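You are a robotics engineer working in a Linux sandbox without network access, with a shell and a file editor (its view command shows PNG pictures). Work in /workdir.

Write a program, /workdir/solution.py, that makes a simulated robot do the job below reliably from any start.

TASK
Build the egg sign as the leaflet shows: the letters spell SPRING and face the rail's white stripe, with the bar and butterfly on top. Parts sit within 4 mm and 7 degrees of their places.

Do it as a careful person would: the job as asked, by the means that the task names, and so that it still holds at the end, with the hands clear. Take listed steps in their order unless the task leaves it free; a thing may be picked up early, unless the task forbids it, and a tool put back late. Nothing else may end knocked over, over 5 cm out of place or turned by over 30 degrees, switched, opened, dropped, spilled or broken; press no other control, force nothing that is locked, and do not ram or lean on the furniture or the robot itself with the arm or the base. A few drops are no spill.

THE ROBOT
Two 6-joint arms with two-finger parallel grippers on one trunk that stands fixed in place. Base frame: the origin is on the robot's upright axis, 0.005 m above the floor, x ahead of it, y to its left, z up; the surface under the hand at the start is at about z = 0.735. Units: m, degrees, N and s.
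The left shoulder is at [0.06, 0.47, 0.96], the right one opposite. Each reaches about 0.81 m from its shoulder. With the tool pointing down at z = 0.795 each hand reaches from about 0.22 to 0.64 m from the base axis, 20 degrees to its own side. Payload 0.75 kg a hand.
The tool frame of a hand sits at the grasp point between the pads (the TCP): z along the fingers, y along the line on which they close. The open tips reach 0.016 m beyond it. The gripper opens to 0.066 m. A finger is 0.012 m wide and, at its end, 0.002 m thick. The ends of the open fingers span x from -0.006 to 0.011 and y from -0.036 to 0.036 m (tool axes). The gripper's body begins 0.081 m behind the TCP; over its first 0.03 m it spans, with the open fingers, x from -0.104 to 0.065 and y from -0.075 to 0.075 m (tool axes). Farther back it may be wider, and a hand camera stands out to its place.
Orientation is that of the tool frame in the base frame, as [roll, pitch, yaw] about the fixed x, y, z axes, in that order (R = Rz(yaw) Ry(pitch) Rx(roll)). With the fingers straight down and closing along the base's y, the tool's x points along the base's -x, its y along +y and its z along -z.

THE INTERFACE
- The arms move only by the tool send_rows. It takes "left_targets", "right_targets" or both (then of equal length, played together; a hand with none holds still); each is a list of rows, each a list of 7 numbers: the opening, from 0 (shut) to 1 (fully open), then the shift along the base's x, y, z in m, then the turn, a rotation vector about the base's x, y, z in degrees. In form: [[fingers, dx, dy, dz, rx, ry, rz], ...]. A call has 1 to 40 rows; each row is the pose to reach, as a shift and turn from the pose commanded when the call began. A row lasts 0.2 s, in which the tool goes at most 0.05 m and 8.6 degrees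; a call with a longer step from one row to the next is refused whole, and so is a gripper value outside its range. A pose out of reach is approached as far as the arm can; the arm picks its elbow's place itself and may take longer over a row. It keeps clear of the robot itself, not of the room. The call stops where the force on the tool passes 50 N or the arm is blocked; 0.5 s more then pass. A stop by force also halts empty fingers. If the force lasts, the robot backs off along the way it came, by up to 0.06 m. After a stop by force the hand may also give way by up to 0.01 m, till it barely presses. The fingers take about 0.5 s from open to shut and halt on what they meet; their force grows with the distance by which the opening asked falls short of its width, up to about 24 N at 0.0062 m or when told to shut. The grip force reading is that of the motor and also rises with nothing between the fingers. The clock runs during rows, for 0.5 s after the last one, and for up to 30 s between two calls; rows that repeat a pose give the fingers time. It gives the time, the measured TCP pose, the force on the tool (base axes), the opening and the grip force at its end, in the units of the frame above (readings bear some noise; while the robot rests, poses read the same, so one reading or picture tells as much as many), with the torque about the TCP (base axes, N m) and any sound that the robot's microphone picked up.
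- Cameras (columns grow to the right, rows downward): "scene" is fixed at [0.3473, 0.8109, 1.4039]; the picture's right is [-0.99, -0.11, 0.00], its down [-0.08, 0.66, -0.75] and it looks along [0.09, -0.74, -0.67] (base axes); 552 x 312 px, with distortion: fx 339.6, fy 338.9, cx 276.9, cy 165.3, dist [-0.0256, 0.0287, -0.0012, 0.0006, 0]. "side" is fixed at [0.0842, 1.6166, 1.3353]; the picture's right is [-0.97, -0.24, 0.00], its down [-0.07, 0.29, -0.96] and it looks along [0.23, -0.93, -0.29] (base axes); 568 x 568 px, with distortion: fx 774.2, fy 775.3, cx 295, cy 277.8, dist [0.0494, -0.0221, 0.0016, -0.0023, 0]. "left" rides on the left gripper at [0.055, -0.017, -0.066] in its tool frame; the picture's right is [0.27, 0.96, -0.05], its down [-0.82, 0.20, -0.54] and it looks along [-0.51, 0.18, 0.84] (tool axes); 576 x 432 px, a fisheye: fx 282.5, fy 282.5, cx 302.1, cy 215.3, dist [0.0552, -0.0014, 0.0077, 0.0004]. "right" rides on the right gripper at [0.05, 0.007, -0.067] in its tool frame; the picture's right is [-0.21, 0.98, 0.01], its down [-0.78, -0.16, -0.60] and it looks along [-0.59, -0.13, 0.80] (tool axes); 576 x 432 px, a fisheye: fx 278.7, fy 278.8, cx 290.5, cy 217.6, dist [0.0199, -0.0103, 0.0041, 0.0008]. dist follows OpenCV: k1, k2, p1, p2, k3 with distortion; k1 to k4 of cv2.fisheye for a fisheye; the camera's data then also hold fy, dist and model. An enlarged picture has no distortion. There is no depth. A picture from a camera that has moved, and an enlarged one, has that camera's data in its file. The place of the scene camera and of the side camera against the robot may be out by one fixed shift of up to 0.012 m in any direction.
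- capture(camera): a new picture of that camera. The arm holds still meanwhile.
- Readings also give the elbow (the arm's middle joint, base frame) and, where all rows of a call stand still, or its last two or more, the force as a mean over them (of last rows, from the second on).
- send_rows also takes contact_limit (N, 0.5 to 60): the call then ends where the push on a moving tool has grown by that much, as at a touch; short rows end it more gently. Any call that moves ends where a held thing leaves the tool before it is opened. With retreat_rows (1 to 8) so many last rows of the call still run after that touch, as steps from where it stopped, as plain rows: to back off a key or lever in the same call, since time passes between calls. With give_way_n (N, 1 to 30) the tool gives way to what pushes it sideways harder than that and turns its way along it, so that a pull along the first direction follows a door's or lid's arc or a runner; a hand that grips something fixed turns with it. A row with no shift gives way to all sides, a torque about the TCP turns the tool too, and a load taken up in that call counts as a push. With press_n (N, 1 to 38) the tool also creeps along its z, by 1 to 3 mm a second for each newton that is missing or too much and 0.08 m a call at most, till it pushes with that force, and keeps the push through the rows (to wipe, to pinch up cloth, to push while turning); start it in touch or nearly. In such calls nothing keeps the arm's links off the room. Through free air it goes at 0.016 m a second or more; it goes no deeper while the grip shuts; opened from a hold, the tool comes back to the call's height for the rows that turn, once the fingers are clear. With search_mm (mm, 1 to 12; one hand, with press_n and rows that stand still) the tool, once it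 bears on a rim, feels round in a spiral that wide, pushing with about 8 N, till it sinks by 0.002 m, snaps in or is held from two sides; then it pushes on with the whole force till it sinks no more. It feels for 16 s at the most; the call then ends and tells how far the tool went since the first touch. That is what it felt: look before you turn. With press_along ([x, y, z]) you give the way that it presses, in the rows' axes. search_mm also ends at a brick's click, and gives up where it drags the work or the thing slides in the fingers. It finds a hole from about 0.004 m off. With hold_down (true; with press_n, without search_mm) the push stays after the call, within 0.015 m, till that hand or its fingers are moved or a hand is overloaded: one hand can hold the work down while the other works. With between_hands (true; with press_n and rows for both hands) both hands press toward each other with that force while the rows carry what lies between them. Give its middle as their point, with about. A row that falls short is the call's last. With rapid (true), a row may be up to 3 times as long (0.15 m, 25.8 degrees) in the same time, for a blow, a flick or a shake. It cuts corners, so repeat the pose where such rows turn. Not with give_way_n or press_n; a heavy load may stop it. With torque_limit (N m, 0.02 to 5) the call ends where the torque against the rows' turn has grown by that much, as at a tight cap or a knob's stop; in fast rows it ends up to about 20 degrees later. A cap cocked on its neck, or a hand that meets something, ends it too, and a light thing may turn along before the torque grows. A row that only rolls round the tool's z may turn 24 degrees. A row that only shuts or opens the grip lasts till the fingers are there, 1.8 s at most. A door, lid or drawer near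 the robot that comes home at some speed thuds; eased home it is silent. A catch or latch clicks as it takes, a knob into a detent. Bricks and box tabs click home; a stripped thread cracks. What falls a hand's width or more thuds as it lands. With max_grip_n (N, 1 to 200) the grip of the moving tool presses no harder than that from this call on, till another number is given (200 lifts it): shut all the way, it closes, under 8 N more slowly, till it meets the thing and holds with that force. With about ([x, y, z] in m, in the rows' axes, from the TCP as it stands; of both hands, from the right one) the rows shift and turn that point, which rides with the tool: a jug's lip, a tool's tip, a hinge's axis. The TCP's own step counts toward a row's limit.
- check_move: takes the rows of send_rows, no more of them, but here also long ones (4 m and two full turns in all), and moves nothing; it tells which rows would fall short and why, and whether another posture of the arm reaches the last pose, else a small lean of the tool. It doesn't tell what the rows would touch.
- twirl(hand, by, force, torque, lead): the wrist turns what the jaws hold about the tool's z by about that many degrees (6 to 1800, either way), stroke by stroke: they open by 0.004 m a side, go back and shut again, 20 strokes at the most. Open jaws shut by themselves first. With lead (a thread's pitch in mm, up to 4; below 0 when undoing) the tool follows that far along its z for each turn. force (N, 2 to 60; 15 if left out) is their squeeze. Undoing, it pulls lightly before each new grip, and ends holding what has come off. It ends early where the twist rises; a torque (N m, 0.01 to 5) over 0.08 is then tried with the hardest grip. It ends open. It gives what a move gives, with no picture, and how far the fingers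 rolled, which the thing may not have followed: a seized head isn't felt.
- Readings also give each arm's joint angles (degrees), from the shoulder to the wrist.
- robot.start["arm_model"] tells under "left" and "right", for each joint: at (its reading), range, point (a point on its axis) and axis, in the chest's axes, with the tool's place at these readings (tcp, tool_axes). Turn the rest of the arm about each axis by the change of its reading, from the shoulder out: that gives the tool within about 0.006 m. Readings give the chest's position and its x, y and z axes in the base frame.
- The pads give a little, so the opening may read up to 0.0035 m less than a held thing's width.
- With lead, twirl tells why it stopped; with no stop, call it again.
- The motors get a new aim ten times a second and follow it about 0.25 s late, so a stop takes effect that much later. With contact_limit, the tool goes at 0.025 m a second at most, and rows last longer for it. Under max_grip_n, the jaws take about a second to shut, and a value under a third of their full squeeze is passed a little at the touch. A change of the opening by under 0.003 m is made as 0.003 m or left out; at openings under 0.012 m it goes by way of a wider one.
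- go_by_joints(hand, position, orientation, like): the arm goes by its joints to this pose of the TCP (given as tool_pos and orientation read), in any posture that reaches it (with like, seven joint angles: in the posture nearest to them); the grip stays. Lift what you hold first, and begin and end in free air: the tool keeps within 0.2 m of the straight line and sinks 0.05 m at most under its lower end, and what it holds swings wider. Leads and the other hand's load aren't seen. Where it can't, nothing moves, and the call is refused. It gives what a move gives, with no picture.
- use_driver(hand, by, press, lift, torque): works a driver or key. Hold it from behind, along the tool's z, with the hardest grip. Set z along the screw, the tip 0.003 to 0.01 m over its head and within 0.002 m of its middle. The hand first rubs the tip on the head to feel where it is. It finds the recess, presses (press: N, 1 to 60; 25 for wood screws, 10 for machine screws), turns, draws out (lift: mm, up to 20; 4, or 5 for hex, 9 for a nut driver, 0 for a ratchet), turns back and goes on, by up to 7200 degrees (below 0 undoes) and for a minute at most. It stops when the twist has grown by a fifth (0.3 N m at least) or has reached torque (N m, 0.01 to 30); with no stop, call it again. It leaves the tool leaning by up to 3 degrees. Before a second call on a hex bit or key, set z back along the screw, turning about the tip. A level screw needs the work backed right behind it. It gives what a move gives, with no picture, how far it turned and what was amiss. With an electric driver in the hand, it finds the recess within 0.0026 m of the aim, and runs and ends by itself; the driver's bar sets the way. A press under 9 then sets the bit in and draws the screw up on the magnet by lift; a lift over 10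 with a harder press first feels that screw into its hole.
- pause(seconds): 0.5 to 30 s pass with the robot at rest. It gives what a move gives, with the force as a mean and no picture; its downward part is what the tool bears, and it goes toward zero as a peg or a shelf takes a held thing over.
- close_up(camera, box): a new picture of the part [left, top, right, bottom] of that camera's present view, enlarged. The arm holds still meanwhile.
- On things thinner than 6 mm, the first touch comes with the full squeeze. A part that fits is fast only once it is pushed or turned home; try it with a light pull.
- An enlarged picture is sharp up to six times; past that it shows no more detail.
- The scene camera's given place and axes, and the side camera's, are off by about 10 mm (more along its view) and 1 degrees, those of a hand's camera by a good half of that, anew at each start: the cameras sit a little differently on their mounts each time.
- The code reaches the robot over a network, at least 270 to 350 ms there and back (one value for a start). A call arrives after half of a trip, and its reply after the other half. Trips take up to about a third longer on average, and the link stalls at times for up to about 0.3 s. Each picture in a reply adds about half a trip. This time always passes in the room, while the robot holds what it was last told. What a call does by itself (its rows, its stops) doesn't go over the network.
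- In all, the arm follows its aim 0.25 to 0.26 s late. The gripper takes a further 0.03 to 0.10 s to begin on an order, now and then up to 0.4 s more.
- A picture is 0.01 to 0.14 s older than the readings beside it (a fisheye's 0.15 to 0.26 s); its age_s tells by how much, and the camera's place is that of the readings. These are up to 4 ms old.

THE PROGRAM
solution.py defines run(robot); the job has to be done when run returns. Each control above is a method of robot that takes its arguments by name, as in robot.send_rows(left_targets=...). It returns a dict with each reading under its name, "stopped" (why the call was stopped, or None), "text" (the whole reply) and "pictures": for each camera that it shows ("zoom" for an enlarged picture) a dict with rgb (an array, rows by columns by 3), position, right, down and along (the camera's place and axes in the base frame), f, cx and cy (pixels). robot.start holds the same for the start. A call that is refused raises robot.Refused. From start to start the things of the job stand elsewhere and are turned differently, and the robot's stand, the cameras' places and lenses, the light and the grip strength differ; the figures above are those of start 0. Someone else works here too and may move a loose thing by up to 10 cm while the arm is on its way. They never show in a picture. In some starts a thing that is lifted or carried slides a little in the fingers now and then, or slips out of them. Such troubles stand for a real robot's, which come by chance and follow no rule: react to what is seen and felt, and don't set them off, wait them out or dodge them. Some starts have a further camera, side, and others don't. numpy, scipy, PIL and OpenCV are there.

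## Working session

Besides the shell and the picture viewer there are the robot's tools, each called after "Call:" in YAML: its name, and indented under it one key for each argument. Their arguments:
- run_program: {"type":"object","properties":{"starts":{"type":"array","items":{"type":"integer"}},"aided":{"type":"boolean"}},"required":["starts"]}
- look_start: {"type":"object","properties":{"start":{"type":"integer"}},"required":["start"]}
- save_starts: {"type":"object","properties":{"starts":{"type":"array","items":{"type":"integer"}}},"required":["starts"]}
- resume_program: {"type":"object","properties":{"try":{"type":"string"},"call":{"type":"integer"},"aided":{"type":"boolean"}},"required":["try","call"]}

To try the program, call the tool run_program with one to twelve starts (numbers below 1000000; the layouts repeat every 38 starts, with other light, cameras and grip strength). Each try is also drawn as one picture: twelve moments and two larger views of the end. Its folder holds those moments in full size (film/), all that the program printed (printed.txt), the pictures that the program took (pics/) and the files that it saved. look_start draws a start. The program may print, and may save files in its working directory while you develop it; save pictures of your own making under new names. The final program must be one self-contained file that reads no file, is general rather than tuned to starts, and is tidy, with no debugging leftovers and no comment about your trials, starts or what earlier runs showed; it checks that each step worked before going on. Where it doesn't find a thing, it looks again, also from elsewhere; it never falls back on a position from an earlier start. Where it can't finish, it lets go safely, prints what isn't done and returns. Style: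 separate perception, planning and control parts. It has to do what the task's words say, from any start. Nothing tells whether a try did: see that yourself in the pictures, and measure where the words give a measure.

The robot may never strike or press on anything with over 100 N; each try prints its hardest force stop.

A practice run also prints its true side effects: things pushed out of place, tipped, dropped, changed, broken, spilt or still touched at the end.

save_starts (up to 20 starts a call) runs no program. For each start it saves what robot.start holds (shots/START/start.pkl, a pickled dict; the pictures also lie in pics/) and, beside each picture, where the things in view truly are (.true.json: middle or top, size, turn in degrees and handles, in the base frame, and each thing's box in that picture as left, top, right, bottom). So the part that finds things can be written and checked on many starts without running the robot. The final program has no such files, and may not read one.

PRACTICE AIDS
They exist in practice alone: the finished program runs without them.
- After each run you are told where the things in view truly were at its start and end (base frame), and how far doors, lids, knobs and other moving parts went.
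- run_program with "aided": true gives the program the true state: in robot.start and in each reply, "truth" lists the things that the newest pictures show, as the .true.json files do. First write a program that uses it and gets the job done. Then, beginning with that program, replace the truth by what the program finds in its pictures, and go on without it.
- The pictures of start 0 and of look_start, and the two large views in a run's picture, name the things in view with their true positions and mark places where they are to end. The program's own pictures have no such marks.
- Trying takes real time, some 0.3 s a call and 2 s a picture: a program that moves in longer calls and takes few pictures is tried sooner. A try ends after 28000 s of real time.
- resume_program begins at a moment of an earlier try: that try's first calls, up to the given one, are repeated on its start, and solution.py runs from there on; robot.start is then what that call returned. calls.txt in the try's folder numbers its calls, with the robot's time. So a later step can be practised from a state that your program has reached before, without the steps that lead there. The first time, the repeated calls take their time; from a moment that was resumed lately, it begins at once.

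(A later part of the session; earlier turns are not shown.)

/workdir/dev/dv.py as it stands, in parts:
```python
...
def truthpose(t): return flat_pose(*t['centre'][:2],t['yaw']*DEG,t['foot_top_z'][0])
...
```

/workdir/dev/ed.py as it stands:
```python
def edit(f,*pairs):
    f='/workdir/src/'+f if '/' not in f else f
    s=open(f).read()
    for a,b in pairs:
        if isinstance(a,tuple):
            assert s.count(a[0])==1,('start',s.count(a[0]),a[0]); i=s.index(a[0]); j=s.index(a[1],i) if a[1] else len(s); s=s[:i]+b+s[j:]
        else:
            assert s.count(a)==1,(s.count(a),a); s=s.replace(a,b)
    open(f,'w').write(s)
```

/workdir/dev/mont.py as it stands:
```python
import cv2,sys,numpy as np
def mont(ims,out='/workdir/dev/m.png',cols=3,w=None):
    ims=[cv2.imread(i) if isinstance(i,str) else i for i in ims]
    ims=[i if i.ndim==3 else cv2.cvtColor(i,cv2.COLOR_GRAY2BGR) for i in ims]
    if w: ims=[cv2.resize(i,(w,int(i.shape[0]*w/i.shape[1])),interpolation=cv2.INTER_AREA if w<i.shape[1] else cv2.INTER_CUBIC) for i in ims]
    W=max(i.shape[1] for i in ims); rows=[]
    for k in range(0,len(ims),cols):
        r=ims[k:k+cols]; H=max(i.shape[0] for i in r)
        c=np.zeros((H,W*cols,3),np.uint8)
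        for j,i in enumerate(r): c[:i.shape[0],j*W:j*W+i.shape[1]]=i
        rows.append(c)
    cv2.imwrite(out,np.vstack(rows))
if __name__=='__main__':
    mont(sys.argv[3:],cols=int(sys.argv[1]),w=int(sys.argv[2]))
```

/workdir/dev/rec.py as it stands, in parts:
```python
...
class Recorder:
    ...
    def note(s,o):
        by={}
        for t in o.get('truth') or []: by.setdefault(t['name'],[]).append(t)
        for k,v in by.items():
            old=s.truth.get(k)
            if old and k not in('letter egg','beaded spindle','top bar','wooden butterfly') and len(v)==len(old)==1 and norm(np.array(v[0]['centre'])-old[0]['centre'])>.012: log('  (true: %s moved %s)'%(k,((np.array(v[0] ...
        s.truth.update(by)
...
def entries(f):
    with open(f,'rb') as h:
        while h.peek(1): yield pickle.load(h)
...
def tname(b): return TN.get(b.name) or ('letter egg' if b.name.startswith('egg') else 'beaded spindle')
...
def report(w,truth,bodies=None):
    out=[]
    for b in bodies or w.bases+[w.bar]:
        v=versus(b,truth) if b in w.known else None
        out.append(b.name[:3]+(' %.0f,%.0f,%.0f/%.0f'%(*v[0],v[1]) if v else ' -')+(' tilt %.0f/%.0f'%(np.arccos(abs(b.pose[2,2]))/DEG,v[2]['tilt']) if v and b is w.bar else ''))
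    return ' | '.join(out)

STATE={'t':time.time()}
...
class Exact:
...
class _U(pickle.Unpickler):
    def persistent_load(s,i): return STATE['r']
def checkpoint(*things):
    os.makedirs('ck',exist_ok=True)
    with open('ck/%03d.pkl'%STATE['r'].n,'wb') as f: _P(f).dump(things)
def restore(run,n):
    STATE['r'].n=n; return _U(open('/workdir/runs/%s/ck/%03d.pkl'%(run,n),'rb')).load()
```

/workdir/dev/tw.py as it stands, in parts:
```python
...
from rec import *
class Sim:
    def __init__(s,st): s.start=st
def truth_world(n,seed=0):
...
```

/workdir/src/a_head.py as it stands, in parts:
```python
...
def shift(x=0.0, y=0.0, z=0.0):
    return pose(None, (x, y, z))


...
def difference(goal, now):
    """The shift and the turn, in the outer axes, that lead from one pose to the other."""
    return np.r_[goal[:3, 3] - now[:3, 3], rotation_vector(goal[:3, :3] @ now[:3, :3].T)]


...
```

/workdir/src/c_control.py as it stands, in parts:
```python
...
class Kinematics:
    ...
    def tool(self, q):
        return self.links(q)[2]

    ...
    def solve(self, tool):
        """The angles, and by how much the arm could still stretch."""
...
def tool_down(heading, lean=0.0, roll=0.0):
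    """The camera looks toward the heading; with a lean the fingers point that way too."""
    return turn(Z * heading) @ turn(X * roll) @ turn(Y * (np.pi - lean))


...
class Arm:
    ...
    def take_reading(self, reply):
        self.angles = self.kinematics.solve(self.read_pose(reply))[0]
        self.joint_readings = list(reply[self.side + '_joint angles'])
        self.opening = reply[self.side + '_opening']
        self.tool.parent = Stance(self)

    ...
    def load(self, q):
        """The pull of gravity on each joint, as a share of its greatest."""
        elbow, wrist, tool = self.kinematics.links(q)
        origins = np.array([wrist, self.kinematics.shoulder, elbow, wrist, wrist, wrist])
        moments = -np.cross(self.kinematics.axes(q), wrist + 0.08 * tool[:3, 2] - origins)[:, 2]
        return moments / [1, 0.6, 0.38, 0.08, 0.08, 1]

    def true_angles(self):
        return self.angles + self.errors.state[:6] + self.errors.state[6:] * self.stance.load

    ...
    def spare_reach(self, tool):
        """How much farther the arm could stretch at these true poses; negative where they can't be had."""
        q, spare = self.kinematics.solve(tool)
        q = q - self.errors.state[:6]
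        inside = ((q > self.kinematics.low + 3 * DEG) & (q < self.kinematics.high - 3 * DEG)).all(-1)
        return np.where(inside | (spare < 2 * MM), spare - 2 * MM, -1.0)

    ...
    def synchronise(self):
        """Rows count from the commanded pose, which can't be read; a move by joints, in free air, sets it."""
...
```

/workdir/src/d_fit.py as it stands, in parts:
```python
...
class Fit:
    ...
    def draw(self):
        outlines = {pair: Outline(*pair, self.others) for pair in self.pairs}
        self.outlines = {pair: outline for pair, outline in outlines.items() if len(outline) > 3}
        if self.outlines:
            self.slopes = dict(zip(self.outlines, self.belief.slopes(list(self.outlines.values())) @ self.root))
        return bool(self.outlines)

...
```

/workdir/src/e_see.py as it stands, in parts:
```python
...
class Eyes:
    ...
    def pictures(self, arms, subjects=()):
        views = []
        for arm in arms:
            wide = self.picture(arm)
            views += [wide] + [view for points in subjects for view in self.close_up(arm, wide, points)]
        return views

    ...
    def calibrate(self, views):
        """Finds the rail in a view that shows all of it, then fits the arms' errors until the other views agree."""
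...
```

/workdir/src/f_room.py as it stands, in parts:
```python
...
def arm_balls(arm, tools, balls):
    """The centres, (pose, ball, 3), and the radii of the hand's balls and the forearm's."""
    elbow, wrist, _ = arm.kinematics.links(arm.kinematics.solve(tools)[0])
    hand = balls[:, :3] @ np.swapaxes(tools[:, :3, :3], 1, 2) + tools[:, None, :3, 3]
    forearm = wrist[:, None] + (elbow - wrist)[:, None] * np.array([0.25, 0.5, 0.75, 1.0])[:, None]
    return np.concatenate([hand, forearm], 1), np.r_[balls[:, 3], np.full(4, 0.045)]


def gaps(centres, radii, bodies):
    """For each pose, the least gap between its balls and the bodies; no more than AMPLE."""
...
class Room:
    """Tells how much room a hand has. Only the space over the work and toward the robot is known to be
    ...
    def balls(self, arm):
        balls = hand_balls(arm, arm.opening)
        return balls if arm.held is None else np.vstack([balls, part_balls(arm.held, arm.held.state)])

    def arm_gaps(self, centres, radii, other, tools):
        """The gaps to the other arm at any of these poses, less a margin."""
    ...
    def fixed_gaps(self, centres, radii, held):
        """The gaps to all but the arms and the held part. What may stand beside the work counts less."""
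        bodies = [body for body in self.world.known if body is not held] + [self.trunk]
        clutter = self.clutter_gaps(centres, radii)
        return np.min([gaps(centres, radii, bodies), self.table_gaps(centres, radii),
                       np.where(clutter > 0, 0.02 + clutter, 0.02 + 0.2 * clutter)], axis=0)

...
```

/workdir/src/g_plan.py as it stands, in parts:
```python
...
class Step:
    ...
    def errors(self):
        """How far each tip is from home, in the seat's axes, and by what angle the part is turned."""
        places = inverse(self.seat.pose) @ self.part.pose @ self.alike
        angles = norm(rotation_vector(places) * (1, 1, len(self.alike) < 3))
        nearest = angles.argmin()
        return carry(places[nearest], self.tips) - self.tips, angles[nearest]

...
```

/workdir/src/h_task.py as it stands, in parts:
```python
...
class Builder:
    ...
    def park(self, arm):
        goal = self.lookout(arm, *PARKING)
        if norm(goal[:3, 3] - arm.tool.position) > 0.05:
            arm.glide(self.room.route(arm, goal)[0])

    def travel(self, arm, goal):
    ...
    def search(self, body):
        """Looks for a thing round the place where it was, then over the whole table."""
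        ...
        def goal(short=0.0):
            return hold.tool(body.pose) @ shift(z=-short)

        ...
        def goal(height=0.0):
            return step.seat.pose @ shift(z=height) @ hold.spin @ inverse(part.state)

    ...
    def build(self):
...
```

Call:
run_program:
  starts: [5,8,29]
  aided: true

```text
start 5: the program ran to its end; ended at 825 s after 484 calls; force stops 0; side effects: none; picture: runs/019_start5/film.png
truly, at the start (base frame, m): slotted sign rail middle [0.412, -0.042, 0.758], turned 98.0 degrees; top bar middle [0.484, 0.307, 0.765], turned 170.0 degrees; wooden butterfly middle [0.528, 0.215, 0.794], turned 94.0 degrees; beaded spindle middle [0.342, 0.202, 0.819], turned 138.0 degrees; beaded spindle middle [0.43, 0.208, 0.819], turned 73.0 degrees; letter egg middle [0.342, -0.442, 0.79], turned -89.0 degrees; letter egg middle [0.339, -0.297, 0.79], turned -89.0 degrees; letter egg middle [0.46, -0.439, 0.79], turned 91.0 degrees; letter egg middle [0.34, -0.37, 0.79], turned -89.0 degrees; letter egg middle [0.456, -0.294, 0.79], turned 91.0 degrees; letter egg middle [0.458, -0.367, 0.79], turned -87.0 degrees; letter board middle [0.409, -0.368, 0.758], turned -89.0 degrees; spindle board middle [0.447, 0.244, 0.761], turned -86.0 degrees; spray bottle middle [0.704, -0.422, 0.88], turned 65.0 degrees
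truly, at the end (base frame, m): slotted sign rail middle [0.41, -0.043, 0.758], turned 98.0 degrees; top bar middle [0.41, -0.044, 0.864], turned -82.0 degrees; wooden butterfly middle [0.41, -0.044, 0.889], turned 98.0 degrees; beaded spindle middle [0.432, -0.195, 0.814], turned -177.0 degrees; beaded spindle middle [0.389, 0.108, 0.814], turned -102.0 degrees; letter egg middle [0.427, -0.157, 0.791], turned 98.0 degrees; letter egg middle [0.42, -0.112, 0.791], turned 98.0 degrees; letter egg middle [0.414, -0.066, 0.791], turned 98.0 degrees; letter egg middle [0.407, -0.02, 0.791], turned 98.0 degrees; letter egg middle [0.4, 0.025, 0.791], turned 98.0 degrees; letter egg middle [0.394, 0.071, 0.791], turned 98.0 degrees; letter board middle [0.409, -0.368, 0.758], turned -89.0 degrees
10 done 0 troubles 791 74

start 8: the program ran to its end; ended at 599 s after 355 calls; force stops 0; side effects: sg spindle0 is still touched; picture: runs/019_start8/film.png
truly, at the start (base frame, m): slotted sign rail middle [0.345, -0.075, 0.746], turned 99.0 degrees; top bar middle [0.526, 0.232, 0.757], turned 175.0 degrees; wooden butterfly middle [0.596, 0.152, 0.785], turned 85.0 degrees; beaded spindle middle [0.393, 0.171, 0.812], turned -105.0 degrees; beaded spindle middle [0.489, 0.162, 0.812], turned -10.0 degrees; letter egg middle [0.323, -0.416, 0.781], turned -91.0 degrees; letter egg middle [0.324, -0.337, 0.781], turned -89.0 degrees; letter egg middle [0.451, -0.418, 0.781], turned 89.0 degrees; letter egg middle [0.45, -0.497, 0.781], turned 89.0 degrees; letter egg middle [0.322, -0.496, 0.781], turned -91.0 degrees; letter egg middle [0.452, -0.339, 0.781], turned -91.0 degrees; letter board middle [0.398, -0.417, 0.745], turned -91.0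 degrees; spindle board middle [0.514, 0.197, 0.748], turned -95.0 degrees; egg sign leaflet middle [0.814, -0.169, 0.865], turned -93.0 degrees
truly, at the end (base frame, m): slotted sign rail middle [0.353, -0.015, 0.746], turned 103.0 degrees; top bar middle [0.529, 0.25, 0.757], turned 170.0 degrees; wooden butterfly middle [0.592, 0.164, 0.785], turned 79.0 degrees; beaded spindle middle [0.312, 0.071, 0.925], turned 84.0 degrees; beaded spindle middle [0.39, -0.178, 0.807], turned 27.0 degrees; letter egg middle [0.38, -0.137, 0.782], turned 104.0 degrees; letter egg middle [0.369, -0.088, 0.782], turned 103.0 degrees; letter egg middle [0.358, -0.04, 0.782], turned 104.0 degrees; letter egg middle [0.347, 0.009, 0.782], turned 103.0 degrees; letter egg middle [0.336, 0.059, 0.782], turned 103.0 degrees; letter egg middle [0.324, 0.107, 0.782], turned 104.0 degrees; spindle board middle [0.515, 0.216, 0.748], turned -101.0 degrees
too many troubles
7 done 7 troubles 589 76

start 29: the program ran to its end; ended at 113 s after 40 calls; force stops 0; side effects: none; picture: runs/019_start29/film.png
truly, at the start (base frame, m): slotted sign rail middle [0.465, -0.097, 0.748], turned 153.0 degrees; top bar middle [0.521, 0.237, 0.758], turned 166.0 degrees; wooden butterfly middle [0.604, 0.126, 0.786], turned 77.0 degrees; beaded spindle middle [0.414, 0.168, 0.812], turned 47.0 degrees; beaded spindle middle [0.504, 0.148, 0.812], turned 105.0 degrees; letter egg middle [0.339, -0.348, 0.782], turned -98.0 degrees; letter egg middle [0.472, -0.29, 0.782], turned 82.0 degrees; letter egg middle [0.45, -0.44, 0.782], turned -98.0 degrees; letter egg middle [0.328, -0.423, 0.782], turned -98.0 degrees; letter egg middle [0.461, -0.365, 0.782],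 turned -98.0 degrees; letter egg middle [0.35, -0.273, 0.782], turned 82.0 degrees; letter board middle [0.41, -0.358, 0.748], turned -98.0 degrees; spindle board middle [0.531, 0.178, 0.751], turned -103.0 degrees; spray bottle middle [0.723, -0.457, 0.87], turned 117.0 degrees
truly, at the end (base frame, m): slotted sign rail middle [0.465, -0.097, 0.748], turned 153.0 degrees; top bar middle [0.521, 0.237, 0.758], turned 166.0 degrees; wooden butterfly middle [0.604, 0.126, 0.786], turned 77.0 degrees; beaded spindle middle [0.414, 0.168, 0.812], turned 47.0 degrees; beaded spindle middle [0.504, 0.148, 0.812], turned 105.0 degrees; letter egg middle [0.339, -0.348, 0.782], turned -98.0 degrees; letter egg middle [0.472, -0.29, 0.782], turned 82.0 degrees; letter egg middle [0.45, -0.44, 0.782], turned -98.0 degrees; letter egg middle [0.328, -0.423, 0.782], turned -98.0 degrees; letter egg middle [0.461, -0.365, 0.782], turned -98.0 degrees; letter egg middle [0.35, -0.273, 0.782], turned 82.0 degrees; letter board middle [0.41, -0.358, 0.748], turned -98.0 degrees
not found: spindle board, spindle 1, spindle 2, butterfly, bar
0 done 0 troubles 109 44
```

```bash
cd /workdir/runs; grep -v '^#[0-9]* \(scores\|shut\|lifted\|grip\)' 019_start5/log.txt | tail -42 | cut -c1-120; echo; grep -n 'TROUBLE\|true:\|chose\|(\|lack' 019_start8/log.txt | cut -c1-170 | head -30; tail -22 019_start8/log.txt | cut -c1-150; cat 019_start29/log.txt | cut -c1-100
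```

```text
#307   tips at=[[-24.8, -3.8, 49.9]] angle=0.561
#312   tips at=[[-0.7, -0.4, 24.2]] angle=0.4503
#313 enter 0.4,0.0,6.6/-0.0,-0.0,-0.1 op14.4 F-0,-1,0
#317   tips at=[[-0.0, 0.4, 13.2]] angle=0.102
#318 home -0.4,-0.1,-0.3/-0.2,-0.0,0.2 op14.4 F-2,-2,6
#322   tips at=[[-0.3, -0.1, 0.4]] angle=0.104
#330   tips at=[[-0.2, -0.1, 0.6]] angle=0.07364
#330 DONE rai -1,1,-1/0 | spi -1,2,-0/0 516s
#330 == spindle 2 held=None side=left cost=0
#344 == spindle 2 held=left side=left cost=0
#351   tips at=[[-9.2, 2.7, 58.4]] angle=0.7256
#356   tips at=[[-0.7, -1.1, 26.6]] angle=0.05481
#358 enter 0.0,-0.1,5.8/0.1,-0.0,0.1 op14.4 F-1,0,0
#362   tips at=[[0.2, -0.0, 13.8]] angle=0.08162
#363 home 0.0,0.2,-0.3/-0.0,-0.1,0.0 op14.4 F-0,0,8
#367   tips at=[[0.1, 0.1, 0.3]] angle=0.2379
#375   tips at=[[0.4, 0.2, 0.3]] angle=0.06584
#375 DONE rai -1,1,-1/0 | spi -3,1,-1/0 588s
#381 chose body=bar share=0.8881 found=True
#381 == bar held=None side=left cost=0.3112
#396 == bar held=left side=left cost=0
#404   tips at=[[10.6, -0.3, 59.8], [10.6, -0.4, 58.5]] angle=1.137
#410   tips at=[[1.5, -0.4, 22.0], [1.5, 0.4, 24.3]] angle=0.6621
#411 enter 1.8,-1.9,9.0/-0.6,-0.5,0.1 op22.8 F-2,1,0
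#416   tips at=[[1.1, 1.2, 9.0], [1.1, 1.1, 12.7]] angle=0.7267
#417 home 0.3,0.3,-0.2/0.2,0.1,0.1 op22.8 F1,-2,5
#422   tips at=[[0.9, 0.8, 0.6], [0.9, 0.2, 0.6]] angle=0.111
#431   tips at=[[0.7, 0.1, 0.5], [0.7, 0.4, 0.7]] angle=0.2328
#431 DONE rai -2,1,-1/0 | bar -3,1,-1/0 tilt 0/0 689s
#431 == butterfly held=None side=left cost=0.07845
#443 == butterfly held=left side=left cost=0.02958
#449 chose body=butterfly share=0.72 found=False
#449   tips at=[[-13.8, -1.3, 47.9]] angle=0.4613
#454   tips at=[[-1.4, -1.4, 14.1]] angle=0.3463
#456 enter 0.1,2.2,0.6/0.4,0.2,0.0 op7.6 F-1,1,4
#462   tips at=[[0.7, 0.4, 16.0]] angle=0.7995
#465 enter 1.6,0.7,7.3/-0.1,-0.1,0.2 op7.6 F-0,0,0
#469   tips at=[[0.5, -0.7, 2.7]] angle=0.8698
#470 home -0.9,2.7,0.2/0.5,0.4,0.1 op7.6 F1,-1,5
#474   tips at=[[2.5, -0.4, -0.2]] angle=0.8774
#482   tips at=[[0.1, -0.5, -0.2]] angle=0.4319
#482 DONE rai -2,0,-1/0 | but -3,1,-1/0 785s

1:#23 chose body=rail share=1 found=True
2:#23 chose body=letter board share=0.9741 found=True
3:#23 chose body=spindle board share=0.8793 found=True
4:#23 chose body=bar share=0.7685 found=True
96:#219 chose body=rail share=0.728 found=False
117:#263 chose body=rail share=0.72 found=False
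120:#268 chose body=rail share=0.72 found=False
121:#268 chose body=egg G share=0.7212 found=False
125:#273 chose body=egg G share=0.7273 found=False
129:#278 chose body=egg G share=0.72 found=False
156:#331 chose body=spindle 2 share=0.72 found=False
162:#342 lack lack=47.2
163:#343   (true: slotted sign rail moved [ 8. 60.  0.])
164:#343   (true: spindle board moved [ 1. 19.  0.])
165:#343   (right hand out of reach, approached as far as the arm can: row 27 (row 27: the arm would meet the robot's body; short by 0.024 m and 5.0 degrees))
166:#343 TROUBLE the right arm was stopped: it fell short
168:#345   (right hand out of reach, approached as far as the arm can: row 4 (row 4: the arm would meet the other arm; short by 0.013 m and 1.0 degrees))
169:#345 TROUBLE the right arm was stopped: stopped in row 5 (right hand): the arm was blocked (hand on the other arm); the commanded pose is now the measured one
171:#347   (right hand out of reach, approached as far as the arm can: row 5 (row 5: the arm would meet the other arm; short by 0.022 m and 2.0 degrees))
172:#347 TROUBLE the right arm was stopped: stopped in row 6 (right hand): the arm was blocked (hand on the other arm); the commanded pose is now the measured one
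174:#349 TROUBLE the right arm was stopped: stopped in row 6 (right hand): the arm was blocked (hand on the other arm); the commanded pose is now the measured one
176:#351 TROUBLE the right arm was stopped: stopped in row 6 (right hand): the arm was blocked (hand on the other arm); the commanded pose is now the measured one
178:#353 TROUBLE the right arm was stopped: stopped in row 6 (right hand): the arm was blocked (hand on the other arm); the commanded pose is now the measured one
#337 grip -0.8,-0.4,-0.3/0.2,-0.2,-0.1 op33.0 F-1,1,0
#338 shut op15.7 F-2,2,1 width=0.01704
#340 lifted op15.7 F-1,-0,-2
#340 == spindle 2 held=left side=left cost=0
#342 lack lack=47.2
#343   (true: slotted sign rail moved [ 8. 60.  0.])
#343   (true: spindle board moved [ 1. 19.  0.])
#343   (right hand out of reach, approached as far as the arm can: row 27 (row 27: the arm would meet the robot's body; short by 0.024 m and 5.0 degre
#343 TROUBLE the right arm was stopped: it fell short
#344 == spindle 2 held=left side=left cost=0
#345   (right hand out of reach, approached as far as the arm can: row 4 (row 4: the arm would meet the other arm; short by 0.013 m and 1.0 degrees))
#345 TROUBLE the right arm was stopped: stopped in row 5 (right hand): the arm was blocked (hand on the other arm); the commanded pose is now the meas
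#346 == spindle 2 held=left side=left cost=0
#347   (right hand out of reach, approached as far as the arm can: row 5 (row 5: the arm would meet the other arm; short by 0.022 m and 2.0 degrees))
#347 TROUBLE the right arm was stopped: stopped in row 6 (right hand): the arm was blocked (hand on the other arm); the commanded pose is now the meas
#348 == spindle 2 held=left side=left cost=0
#349 TROUBLE the right arm was stopped: stopped in row 6 (right hand): the arm was blocked (hand on the other arm); the commanded pose is now the meas
#350 == spindle 2 held=left side=left cost=0
#351 TROUBLE the right arm was stopped: stopped in row 6 (right hand): the arm was blocked (hand on the other arm); the commanded pose is now the meas
#352 == spindle 2 held=left side=left cost=0
#353 TROUBLE the right arm was stopped: stopped in row 6 (right hand): the arm was blocked (hand on the other arm); the commanded pose is now the meas
#354 == spindle 2 held=left side=left cost=0
#23 chose body=rail share=1 found=True
#23 chose body=rail share=1 found=True
#23 chose body=rail share=0.85 found=False
#23 chose body=rail share=0.85 found=False
#23 chose body=rail share=1 found=True
#23 chose body=rail share=0.9333 found=True
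#23 chose body=rail share=1 found=True
#23 chose body=rail share=1 found=True
#23 chose body=letter board share=0.8249 found=True
#23 chose body=spindle board share=0.72 found=False
#23 chose body=bar share=0.72 found=False
#40 chose body=rail share=1 found=True
#40 chose body=rail share=1 found=True
#40 chose body=rail share=0.8923 found=True
#40 chose body=rail share=0.85 found=False
#40 chose body=rail share=1 found=True
#40 chose body=rail share=0.9865 found=True
#40 chose body=rail share=0.9808 found=True
#40 chose body=rail share=1 found=True
#40 chose body=rail share=0.85 found=False
#40 chose body=rail share=1 found=True
#40 chose body=rail share=0.85 found=False
#40 chose body=rail share=0.85 found=False
#40 chose body=rail share=0.85 found=False
#40 chose body=rail share=1 found=True
#40 chose body=rail share=0.85 found=False
#40 chose body=rail share=1 found=True
#40 chose body=spindle board share=0.72 found=False
#40 chose body=bar share=0.72 found=False
```

```bash
cd /workdir/dev; export OMP_NUM_THREADS=1; cat > rp.py <<'E'
# offline replay helpers
from rec import *
import rec
def begin(run,n=0):
    os.system('mkdir -p /tmp/rp%d; rm -rf /tmp/rp%d/*'%((os.getpid(),)*2)); os.chdir('/tmp/rp%d'%os.getpid()); os.system('ln -sfn /tmp/rp%d /tmp/rp_last'%os.getpid())
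    r=Recorder(Exact('/workdir/runs/%s/rec.pkl'%run,n)); STATE['r']=r
    return (restore(run,n)[0] if n else Builder(r)),r
def survey_views(run,most=16):
    """a fresh builder and the survey's views, whatever moves the program would make now"""
    b,r=begin(run); views=[]
    class R:
        def capture(s,camera): return s.o
    b.eyes.robot=R(); first=None
    for i,name,k,o in entries('/workdir/runs/%s/rec.pkl'%run):
        if isinstance(o,str): continue
        r.note(o)
        if name in('send_rows','go_by_joints'):
            for a in b.arms:
                if a.side+'_targets' in k or k.get('hand')==a.side: a.take_reading(o)
        if name=='close_up': views=views[:8 if len(views)<16 else 16]; break
        if name=='capture':
            b.eyes.robot.o=o; views+=b.eyes.pictures([b.arms[k['camera']=='right']])
            if len(views)>=most: break
    return b,r,views
E
cat > t13.py <<'E'
from rp import *
b,r,V=survey_views(sys.argv[1],8); e=b.eyes; w=b.world
print(e.calibrate(V),w.scale.state,r.truth['slotted sign rail'][0]['size'][0]/.34,report(w,r.truth)); print([a.errors.state[:6]/DEG for a in b.arms])
for x in w.bases[1:]: x.put(truthpose(r.truth[tname(x)][0]))
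mont([draw(v,w.bases) for v in V],cols=4,w=430)
E
python t13.py 019_start29
```

```text
True [1.022] 1.026470588235294 rai -11,16,3/2 | let - | spi - | bar -
[array([ 0.374,  0.81 ,  0.077,  3.273, -1.816,  2.337]), array([ 3.092, -0.214, -0.395, -2.102, -0.23 , -3.377])]
```

View /workdir/dev/m.png

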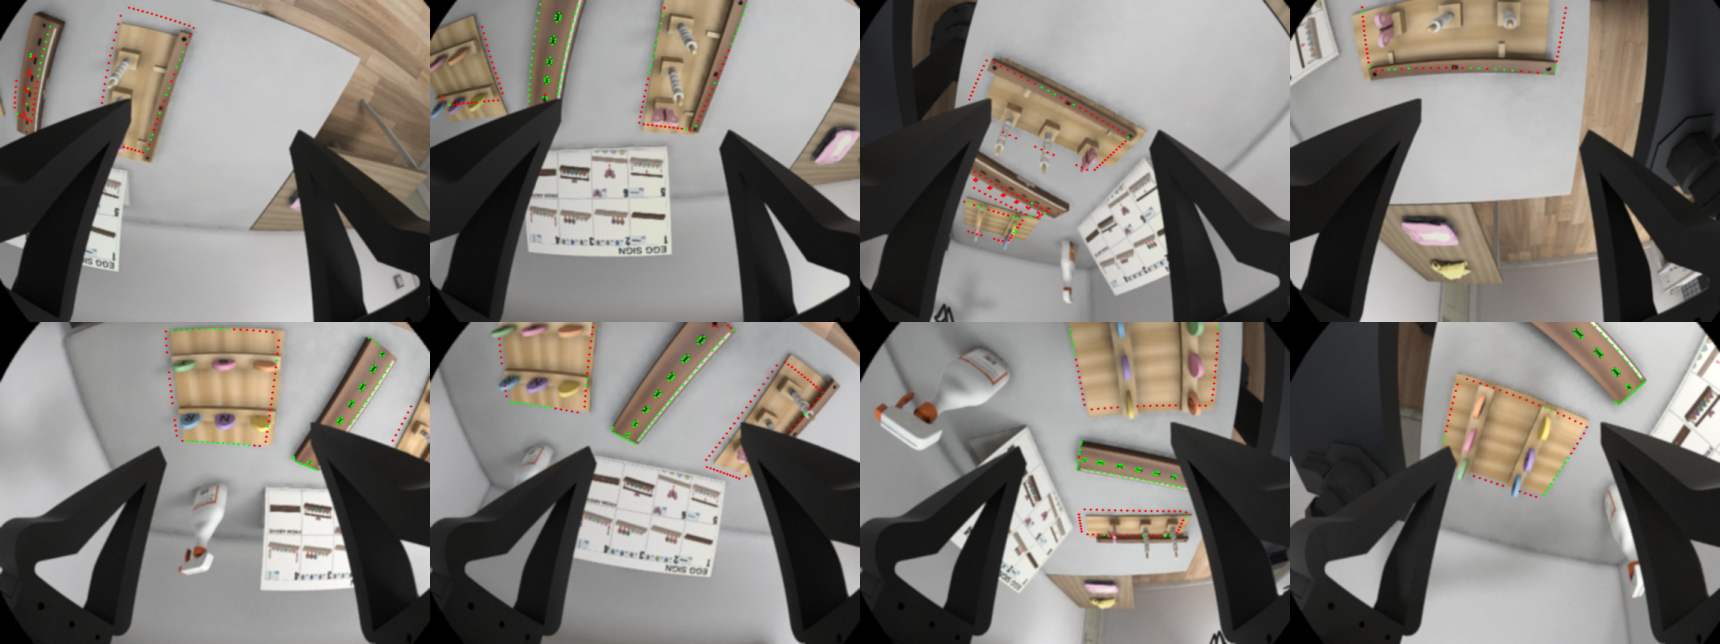

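```bash
cd /workdir/dev; export OMP_NUM_THREADS=1; cat > t14.py <<'E'
from rp import *
b,r=begin('019_start8',340); R=b.room; o=Room.route
def route(s,arm,goal):
    t=time.time(); w,l=o(s,arm,goal); print(arm.side,'lack',l,time.time()-t); print(np.r_[[arm.true_angles()],w].__truediv__(DEG).round(),arm.tool.position,goal[:3,3],goal[:3,2])
    if l>.01:
        T=arm.kinematics.tool(np.linspace(w[0],w[1],8)); c,rad=arm_balls(arm,T,s.balls(arm)); print(T[:,:3,3].T,s.fixed_gaps(c,rad,None),gaps(c,rad,[s.trunk]),s.arm_gaps(c,rad,arm.other,[arm.other.tool.pose]),sep='\n'); print(arm.kinematics.low/DEG,arm.kinematics.high/DEG,arm.kinematics.hand); raise KeyboardInterrupt
    return w,l
Room.route=route
try: b.build()
except KeyboardInterrupt: pass
for i,n,k,o in entries('/workdir/runs/019_start8/rec.pkl'):
    if i==342: p=np.array(o['right_tool_pos'])
    if i==343: print(len(k['right_targets']),p+k['right_targets'][26][1:4],o['right_tool_pos']); break
E
python t14.py; python mont.py 2 500 ../runs/019_start8/film/*11*scene* $(ls ../runs/019_start8/film/* | tail -2) 2>&1 | tail -1; ls ../runs/019_start8/film | tail -3
```

```text
AttributeError: 'NoneType' object has no attribute 'ndim'
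09_401s.png
10_495s.png
11_599s.pngTraceback (most recent call last):
  File "/workdir/dev/t14.py", line 2, in <module>
    b,r=begin('019_start8',340); R=b.room; o=Room.route
        ~~~~~^^^^^^^^^^^^^^^^^^
  File "/workdir/dev/rp.py", line 7, in begin
    return (restore(run,n)[0] if n else Builder(r)),r
            ~~~~~~~^^^^^^^
  File "/workdir/dev/rec.py", line 103, in restore
    STATE['r'].n=n; return _U(open('/workdir/runs/%s/ck/%03d.pkl'%(run,n),'rb')).load()
                           ~~~~~~~~~~~~~~~~~~~~~~~~~~~~~~~~~~~~~~~~~~~~~~~~~~~~~~~~~~^^
AttributeError: Can't get attribute 'Refused' on <module '__main__' from '/workdir/dev/t14.py'>
```

```bash
cd /workdir/dev; export OMP_NUM_THREADS=1; python - <<'E'
from ed import edit
edit('/workdir/dev/rec.py',("""    def persistent_load(s,i): return STATE['r']
""","""    def persistent_load(s,i): return STATE['r']
    def find_class(s,m,n): return STATE['r'].Refused if n=='Refused' else super().find_class(m,n)
"""))
E
python t14.py
```

```text
left lack 0 0.005957126617431641
[[ -32.   25.   89.  -21.   59.   72.]
 [ -32.   25.   89.  -21.   59.   72.]
 [ -59.   50.   49.    7.   99. -159.]
 [ -59.   50.   49.    7.   99. -159.]] [0.394 0.186 0.93 ] [0.32  0.08  0.917] [-0.055  0.337 -0.94 ]
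right lack 0.047196106950696426 0.09358549118041992
[[  -1.   37.  110.   69.   76. -145.]
 [  -1.   37.  110.   69.   76. -145.]
 [  93.   45.   81.  -63.   37.   95.]
 [  93.   45.   81.  -63.   37.   95.]] [ 0.38  -0.295  0.877] [0.138 0.09  0.861] [ 0.515  0.509 -0.69 ]
[[ 0.38   0.329  0.303  0.301  0.307  0.296  0.243  0.138]
 [-0.295 -0.263 -0.248 -0.225 -0.175 -0.095  0.002  0.09 ]
 [ 0.877  0.835  0.802  0.783  0.78   0.795  0.823  0.861]]
[ 0.046  0.004 -0.009 -0.02  -0.005  0.011  0.028  0.05 ]
[0.05  0.05  0.05  0.05  0.05  0.037 0.028 0.05 ]
[ 0.255  0.198  0.133  0.096  0.044  0.008 -0.007  0.078]
[-175.003  -92.794   -9.205 -175.011    8.    -174.948] [174.997  81.206 166.795 174.989 125.958 175.052] 0.19975570079474578
34 [0.234 0.015 0.825] [0.2558, -0.0132, 0.8183]
```

```bash
cd /workdir; cat > solution.py <<'E'
import sys; sys.path.insert(0,'/workdir/dev')
from rec import *
import re
def run(robot):
    r=Recorder(robot); STATE['r']=r; b=Builder(r); L,R=b.arms; rng=np.random.default_rng(0)
    for a in b.arms: a.synchronise(); b.park(a)
    b.travel(R,shift(.3,-.2,1.05)@tool_down(40*DEG)); c=R.kinematics.tool(R.command); out=[]
    for k in range(4000):
        T=shift(rng.uniform(.05,.34),rng.uniform(-.55,.15),rng.uniform(.76,1.0))@tool_down(rng.uniform(-np.pi,np.pi),rng.uniform(-30,70)*DEG)
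        if R.spare_reach(T)<.01: continue
        g=gaps(*arm_balls(R,T[None],b.room.balls(R)),[b.room.trunk])[0]
        if g<-.02: continue
        q=R.kinematics.solve(T)[0]; tools=R.kinematics.tool(np.linspace(R.command,q,13)[1:]); rows=[[1,*d[:3],*d[3:]/DEG] for d in (difference(t,c) for t in tools)]
        try: t=robot.check_move(right_targets=rows)['text']
        except robot.Refused as e: t='REF '+str(e)
        out.append((tools,t))
        if len(out)>=220: break
    pickle.dump((b.room.balls(R),out),open('probe.pkl','wb'))
E
```

```text
(no output)
```

Call:
run_program:
  starts: [5]
  aided: true

```text
start 5: the program ran to its end; ended at 92 s after 225 calls; force stops 0; side effects: none; picture: runs/020_start5/film.png
truly, at the start (base frame, m): slotted sign rail middle [0.412, -0.042, 0.758], turned 98.0 degrees; top bar middle [0.484, 0.307, 0.765], turned 170.0 degrees; wooden butterfly middle [0.528, 0.215, 0.794], turned 94.0 degrees; beaded spindle middle [0.342, 0.202, 0.819], turned 138.0 degrees; beaded spindle middle [0.43, 0.208, 0.819], turned 73.0 degrees; letter egg middle [0.342, -0.442, 0.79], turned -89.0 degrees; letter egg middle [0.339, -0.297, 0.79], turned -89.0 degrees; letter egg middle [0.46, -0.439, 0.79], turned 91.0 degrees; letter egg middle [0.34, -0.37, 0.79], turned -89.0 degrees; letter egg middle [0.456, -0.294, 0.79], turned 91.0 degrees; letter egg middle [0.458, -0.367, 0.79], turned -87.0 degrees; letter board middle [0.409, -0.368, 0.758], turned -89.0 degrees; spindle board middle [0.447, 0.244, 0.761], turned -86.0 degrees; spray bottle middle [0.704, -0.422, 0.88], turned 65.0 degrees
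truly, at the end (base frame, m): slotted sign rail middle [0.412, -0.042, 0.758], turned 98.0 degrees; top bar middle [0.484, 0.307, 0.765], turned 170.0 degrees; wooden butterfly middle [0.528, 0.215, 0.794], turned 94.0 degrees; beaded spindle middle [0.342, 0.202, 0.819], turned 138.0 degrees; beaded spindle middle [0.43, 0.208, 0.819], turned 73.0 degrees; letter egg middle [0.342, -0.442, 0.79], turned -89.0 degrees; letter egg middle [0.339, -0.297, 0.79], turned -89.0 degrees; letter egg middle [0.46, -0.439, 0.79], turned 91.0 degrees; letter egg middle [0.34, -0.37, 0.79], turned -89.0 degrees; letter egg middle [0.456, -0.294, 0.79], turned 91.0 degrees; letter egg middle [0.458, -0.367, 0.79], turned -87.0 degrees; letter board middle [0.409, -0.368, 0.758], turned -89.0 degrees
```

```bash
cd /workdir/dev; export OMP_NUM_THREADS=1; cat > t15.py <<'E'
from tw import *
import re
balls,out=pickle.load(open('/workdir/runs/020_start5/probe.pkl','rb')); b=truth_world(5); R=b.arms[1]
print(next(t for T,t in out if 'body' in t)[:500]); print(sum('body' in t for T,t in out),len(out))
for T,t in out:
    m=re.search(r"row (\d+): the arm would meet the robot's body; short by ([\d.]+)",t)
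    if m:
        T=T[int(m[1])-1]; c,r=arm_balls(R,T[None],balls); g=gaps(c,r,[b.room.trunk])[0]
        if g>.012: print('%.3f'%g,m[2],T[:3,3].round(2),T[:3,2].round(1),(R.kinematics.solve(T)[0]/DEG).round().astype(int))
E
python t15.py | head -32
```

```text
Traceback (most recent call last):
  File "/workdir/dev/t15.py", line 3, in <module>
    balls,out=pickle.load(open('/workdir/runs/020_start5/probe.pkl','rb')); b=truth_world(5); R=b.arms[1]
                                                                              ~~~~~~~~~~~^^^
  File "/workdir/dev/tw.py", line 6, in truth_world
    st=pickle.load(open(f'/workdir/shots/{n}/start.pkl','rb')); b=Builder(Sim(st)); w=b.world; T={}; rng=np.random.default_rng(n+100*seed)
                                                                  ~~~~~~~^^^^^^^^^
  File "/workdir/src/h_task.py", line 19, in __init__
    self.troubles = (Trouble, robot.Refused)
                              ^^^^^^^^^^^^^
AttributeError: 'Sim' object has no attribute 'Refused'
```

```bash
cd /workdir/dev; export OMP_NUM_THREADS=1; sed -i 's/^class Sim:/class Sim:\n    Refused=RuntimeError/' tw.py; python t15.py | head -32
```

```text
right hand would fall short: row 11, 12 (row 11: the arm would meet the robot's body; short by 0.02 m and 8.0 degrees; no clear posture reaches the last pose from here)
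49 220
0.044 0.02 [0.15 0.06 0.84] [ 0.  0. -1.] [  81   55   54   -1   70 -128]
0.047 0.018 [ 0.12 -0.2   0.84] [-0. -0. -1.] [ 77  13 123   3  45  24]
0.048 0.015 [ 0.17 -0.21  0.84] [-0.1 -0.2 -1. ] [ 69  22 112  -1  60   2]
0.012 0.005 [ 0.23 -0.2   0.8 ] [ 0.  0. -1.] [ 57  25 117   0  36  -6]
0.029 0.021 [0.22 0.08 0.83] [ 0.3  0.8 -0.5] [  77   46   96 -154   22  158]
0.026 0.022 [ 0.19 -0.16  0.82] [-0.4  0.3 -0.9] [ 51  28 112  39  51  40]
0.013 0.011 [0.27 0.05 0.79] [ 0.2  0.8 -0.6] [  66   48   97  162   18 -167]
0.044 0.023 [ 0.1  -0.13  0.84] [ 0.3 -0.1 -1. ] [ 93  27 105 -20  56 -42]
0.050 0.004 [ 0.17 -0.04  0.85] [ 0.1 -0.1 -1. ] [79 38 81 -8 64 93]
0.047 0.015 [0.17 0.08 0.84] [-0.  0. -1.] [ 78  61  41   2  78 -80]
0.050 0.007 [ 0.21 -0.22  0.84] [-0.1 -0.6 -0.8] [ 65  37  95  -9  83 156]
0.033 0.024 [ 0.17 -0.14  0.83] [-0.2  0.  -1. ] [  66   28  105   14   53 -105]
0.045 0.006 [ 0.19 -0.25  0.85] [-0.1 -0.5 -0.8] [ 66  28 108  -9  76 156]
0.046 0.024 [0.16 0.04 0.84] [ 0.2  0.4 -0.9] [ 84  40  85 -20  35  39]
0.017 0.007 [0.23 0.08 0.8 ] [ 0.2  0.2 -1. ] [  75   55   63   -9   45 -154]
0.040 0.029 [ 0.11 -0.15  0.84] [ 0.1 -0.4 -0.9] [86 33 98 -7 71 -9]
0.046 0.016 [ 0.18 -0.2   0.84] [-0.1  0.1 -1. ] [ 61  15 121  11  42  89]
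0.022 0.006 [ 0.28 -0.09  0.81] [ 0.7  0.3 -0.7] [ 76  37 113 -93  37 132]
0.040 0.023 [ 0.19 -0.05  0.84] [ 0. -0. -1.] [ 74  38  85  -4  58 -64]
0.021 0.018 [ 0.2  -0.25  0.82] [ 0.4 -0.3 -0.9] [ 80  22 126 -38  51 128]
0.036 0.028 [ 0.18 -0.06  0.84] [-0.4 -0.5 -0.8] [  69   63   48   13  108 -148]
0.049 0.015 [ 0.1  -0.07  0.85] [-0.6  0.4 -0.7] [  64   34  105   60   55 -127]
0.035 0.006 [ 0.18 -0.25  0.85] [ 0.  -0.2 -1. ] [ 66  12 123  -8  53 127]
0.048 0.024 [ 0.12 -0.09  0.85] [ 0.7  0.1 -0.7] [103  34 106 -58  60 119]
0.034 0.045 [0.14 0.09 0.83] [ 0.4  0.1 -0.9] [ 91  56  58 -31  62  82]
0.045 0.021 [ 0.1  -0.11  0.84] [-0.2  0.1 -1. ] [ 77  23 111  16  42  99]
0.048 0.014 [0.16 0.11 0.84] [-0.  0. -1.] [ 80  70  24   0  86 105]
0.036 0.019 [ 0.19 -0.17  0.83] [-0.4  0.1 -0.9] [ 53  28 108  29  57  50]
0.050 0.009 [ 0.07 -0.1   0.85] [-0.1 -0.1 -1. ] [ 86  27 100   4  56  38]
0.038 0.017 [ 0.21 -0.19  0.83] [-0.1  0.2 -1. ] [ 54  17 121  20  38 -73]
```

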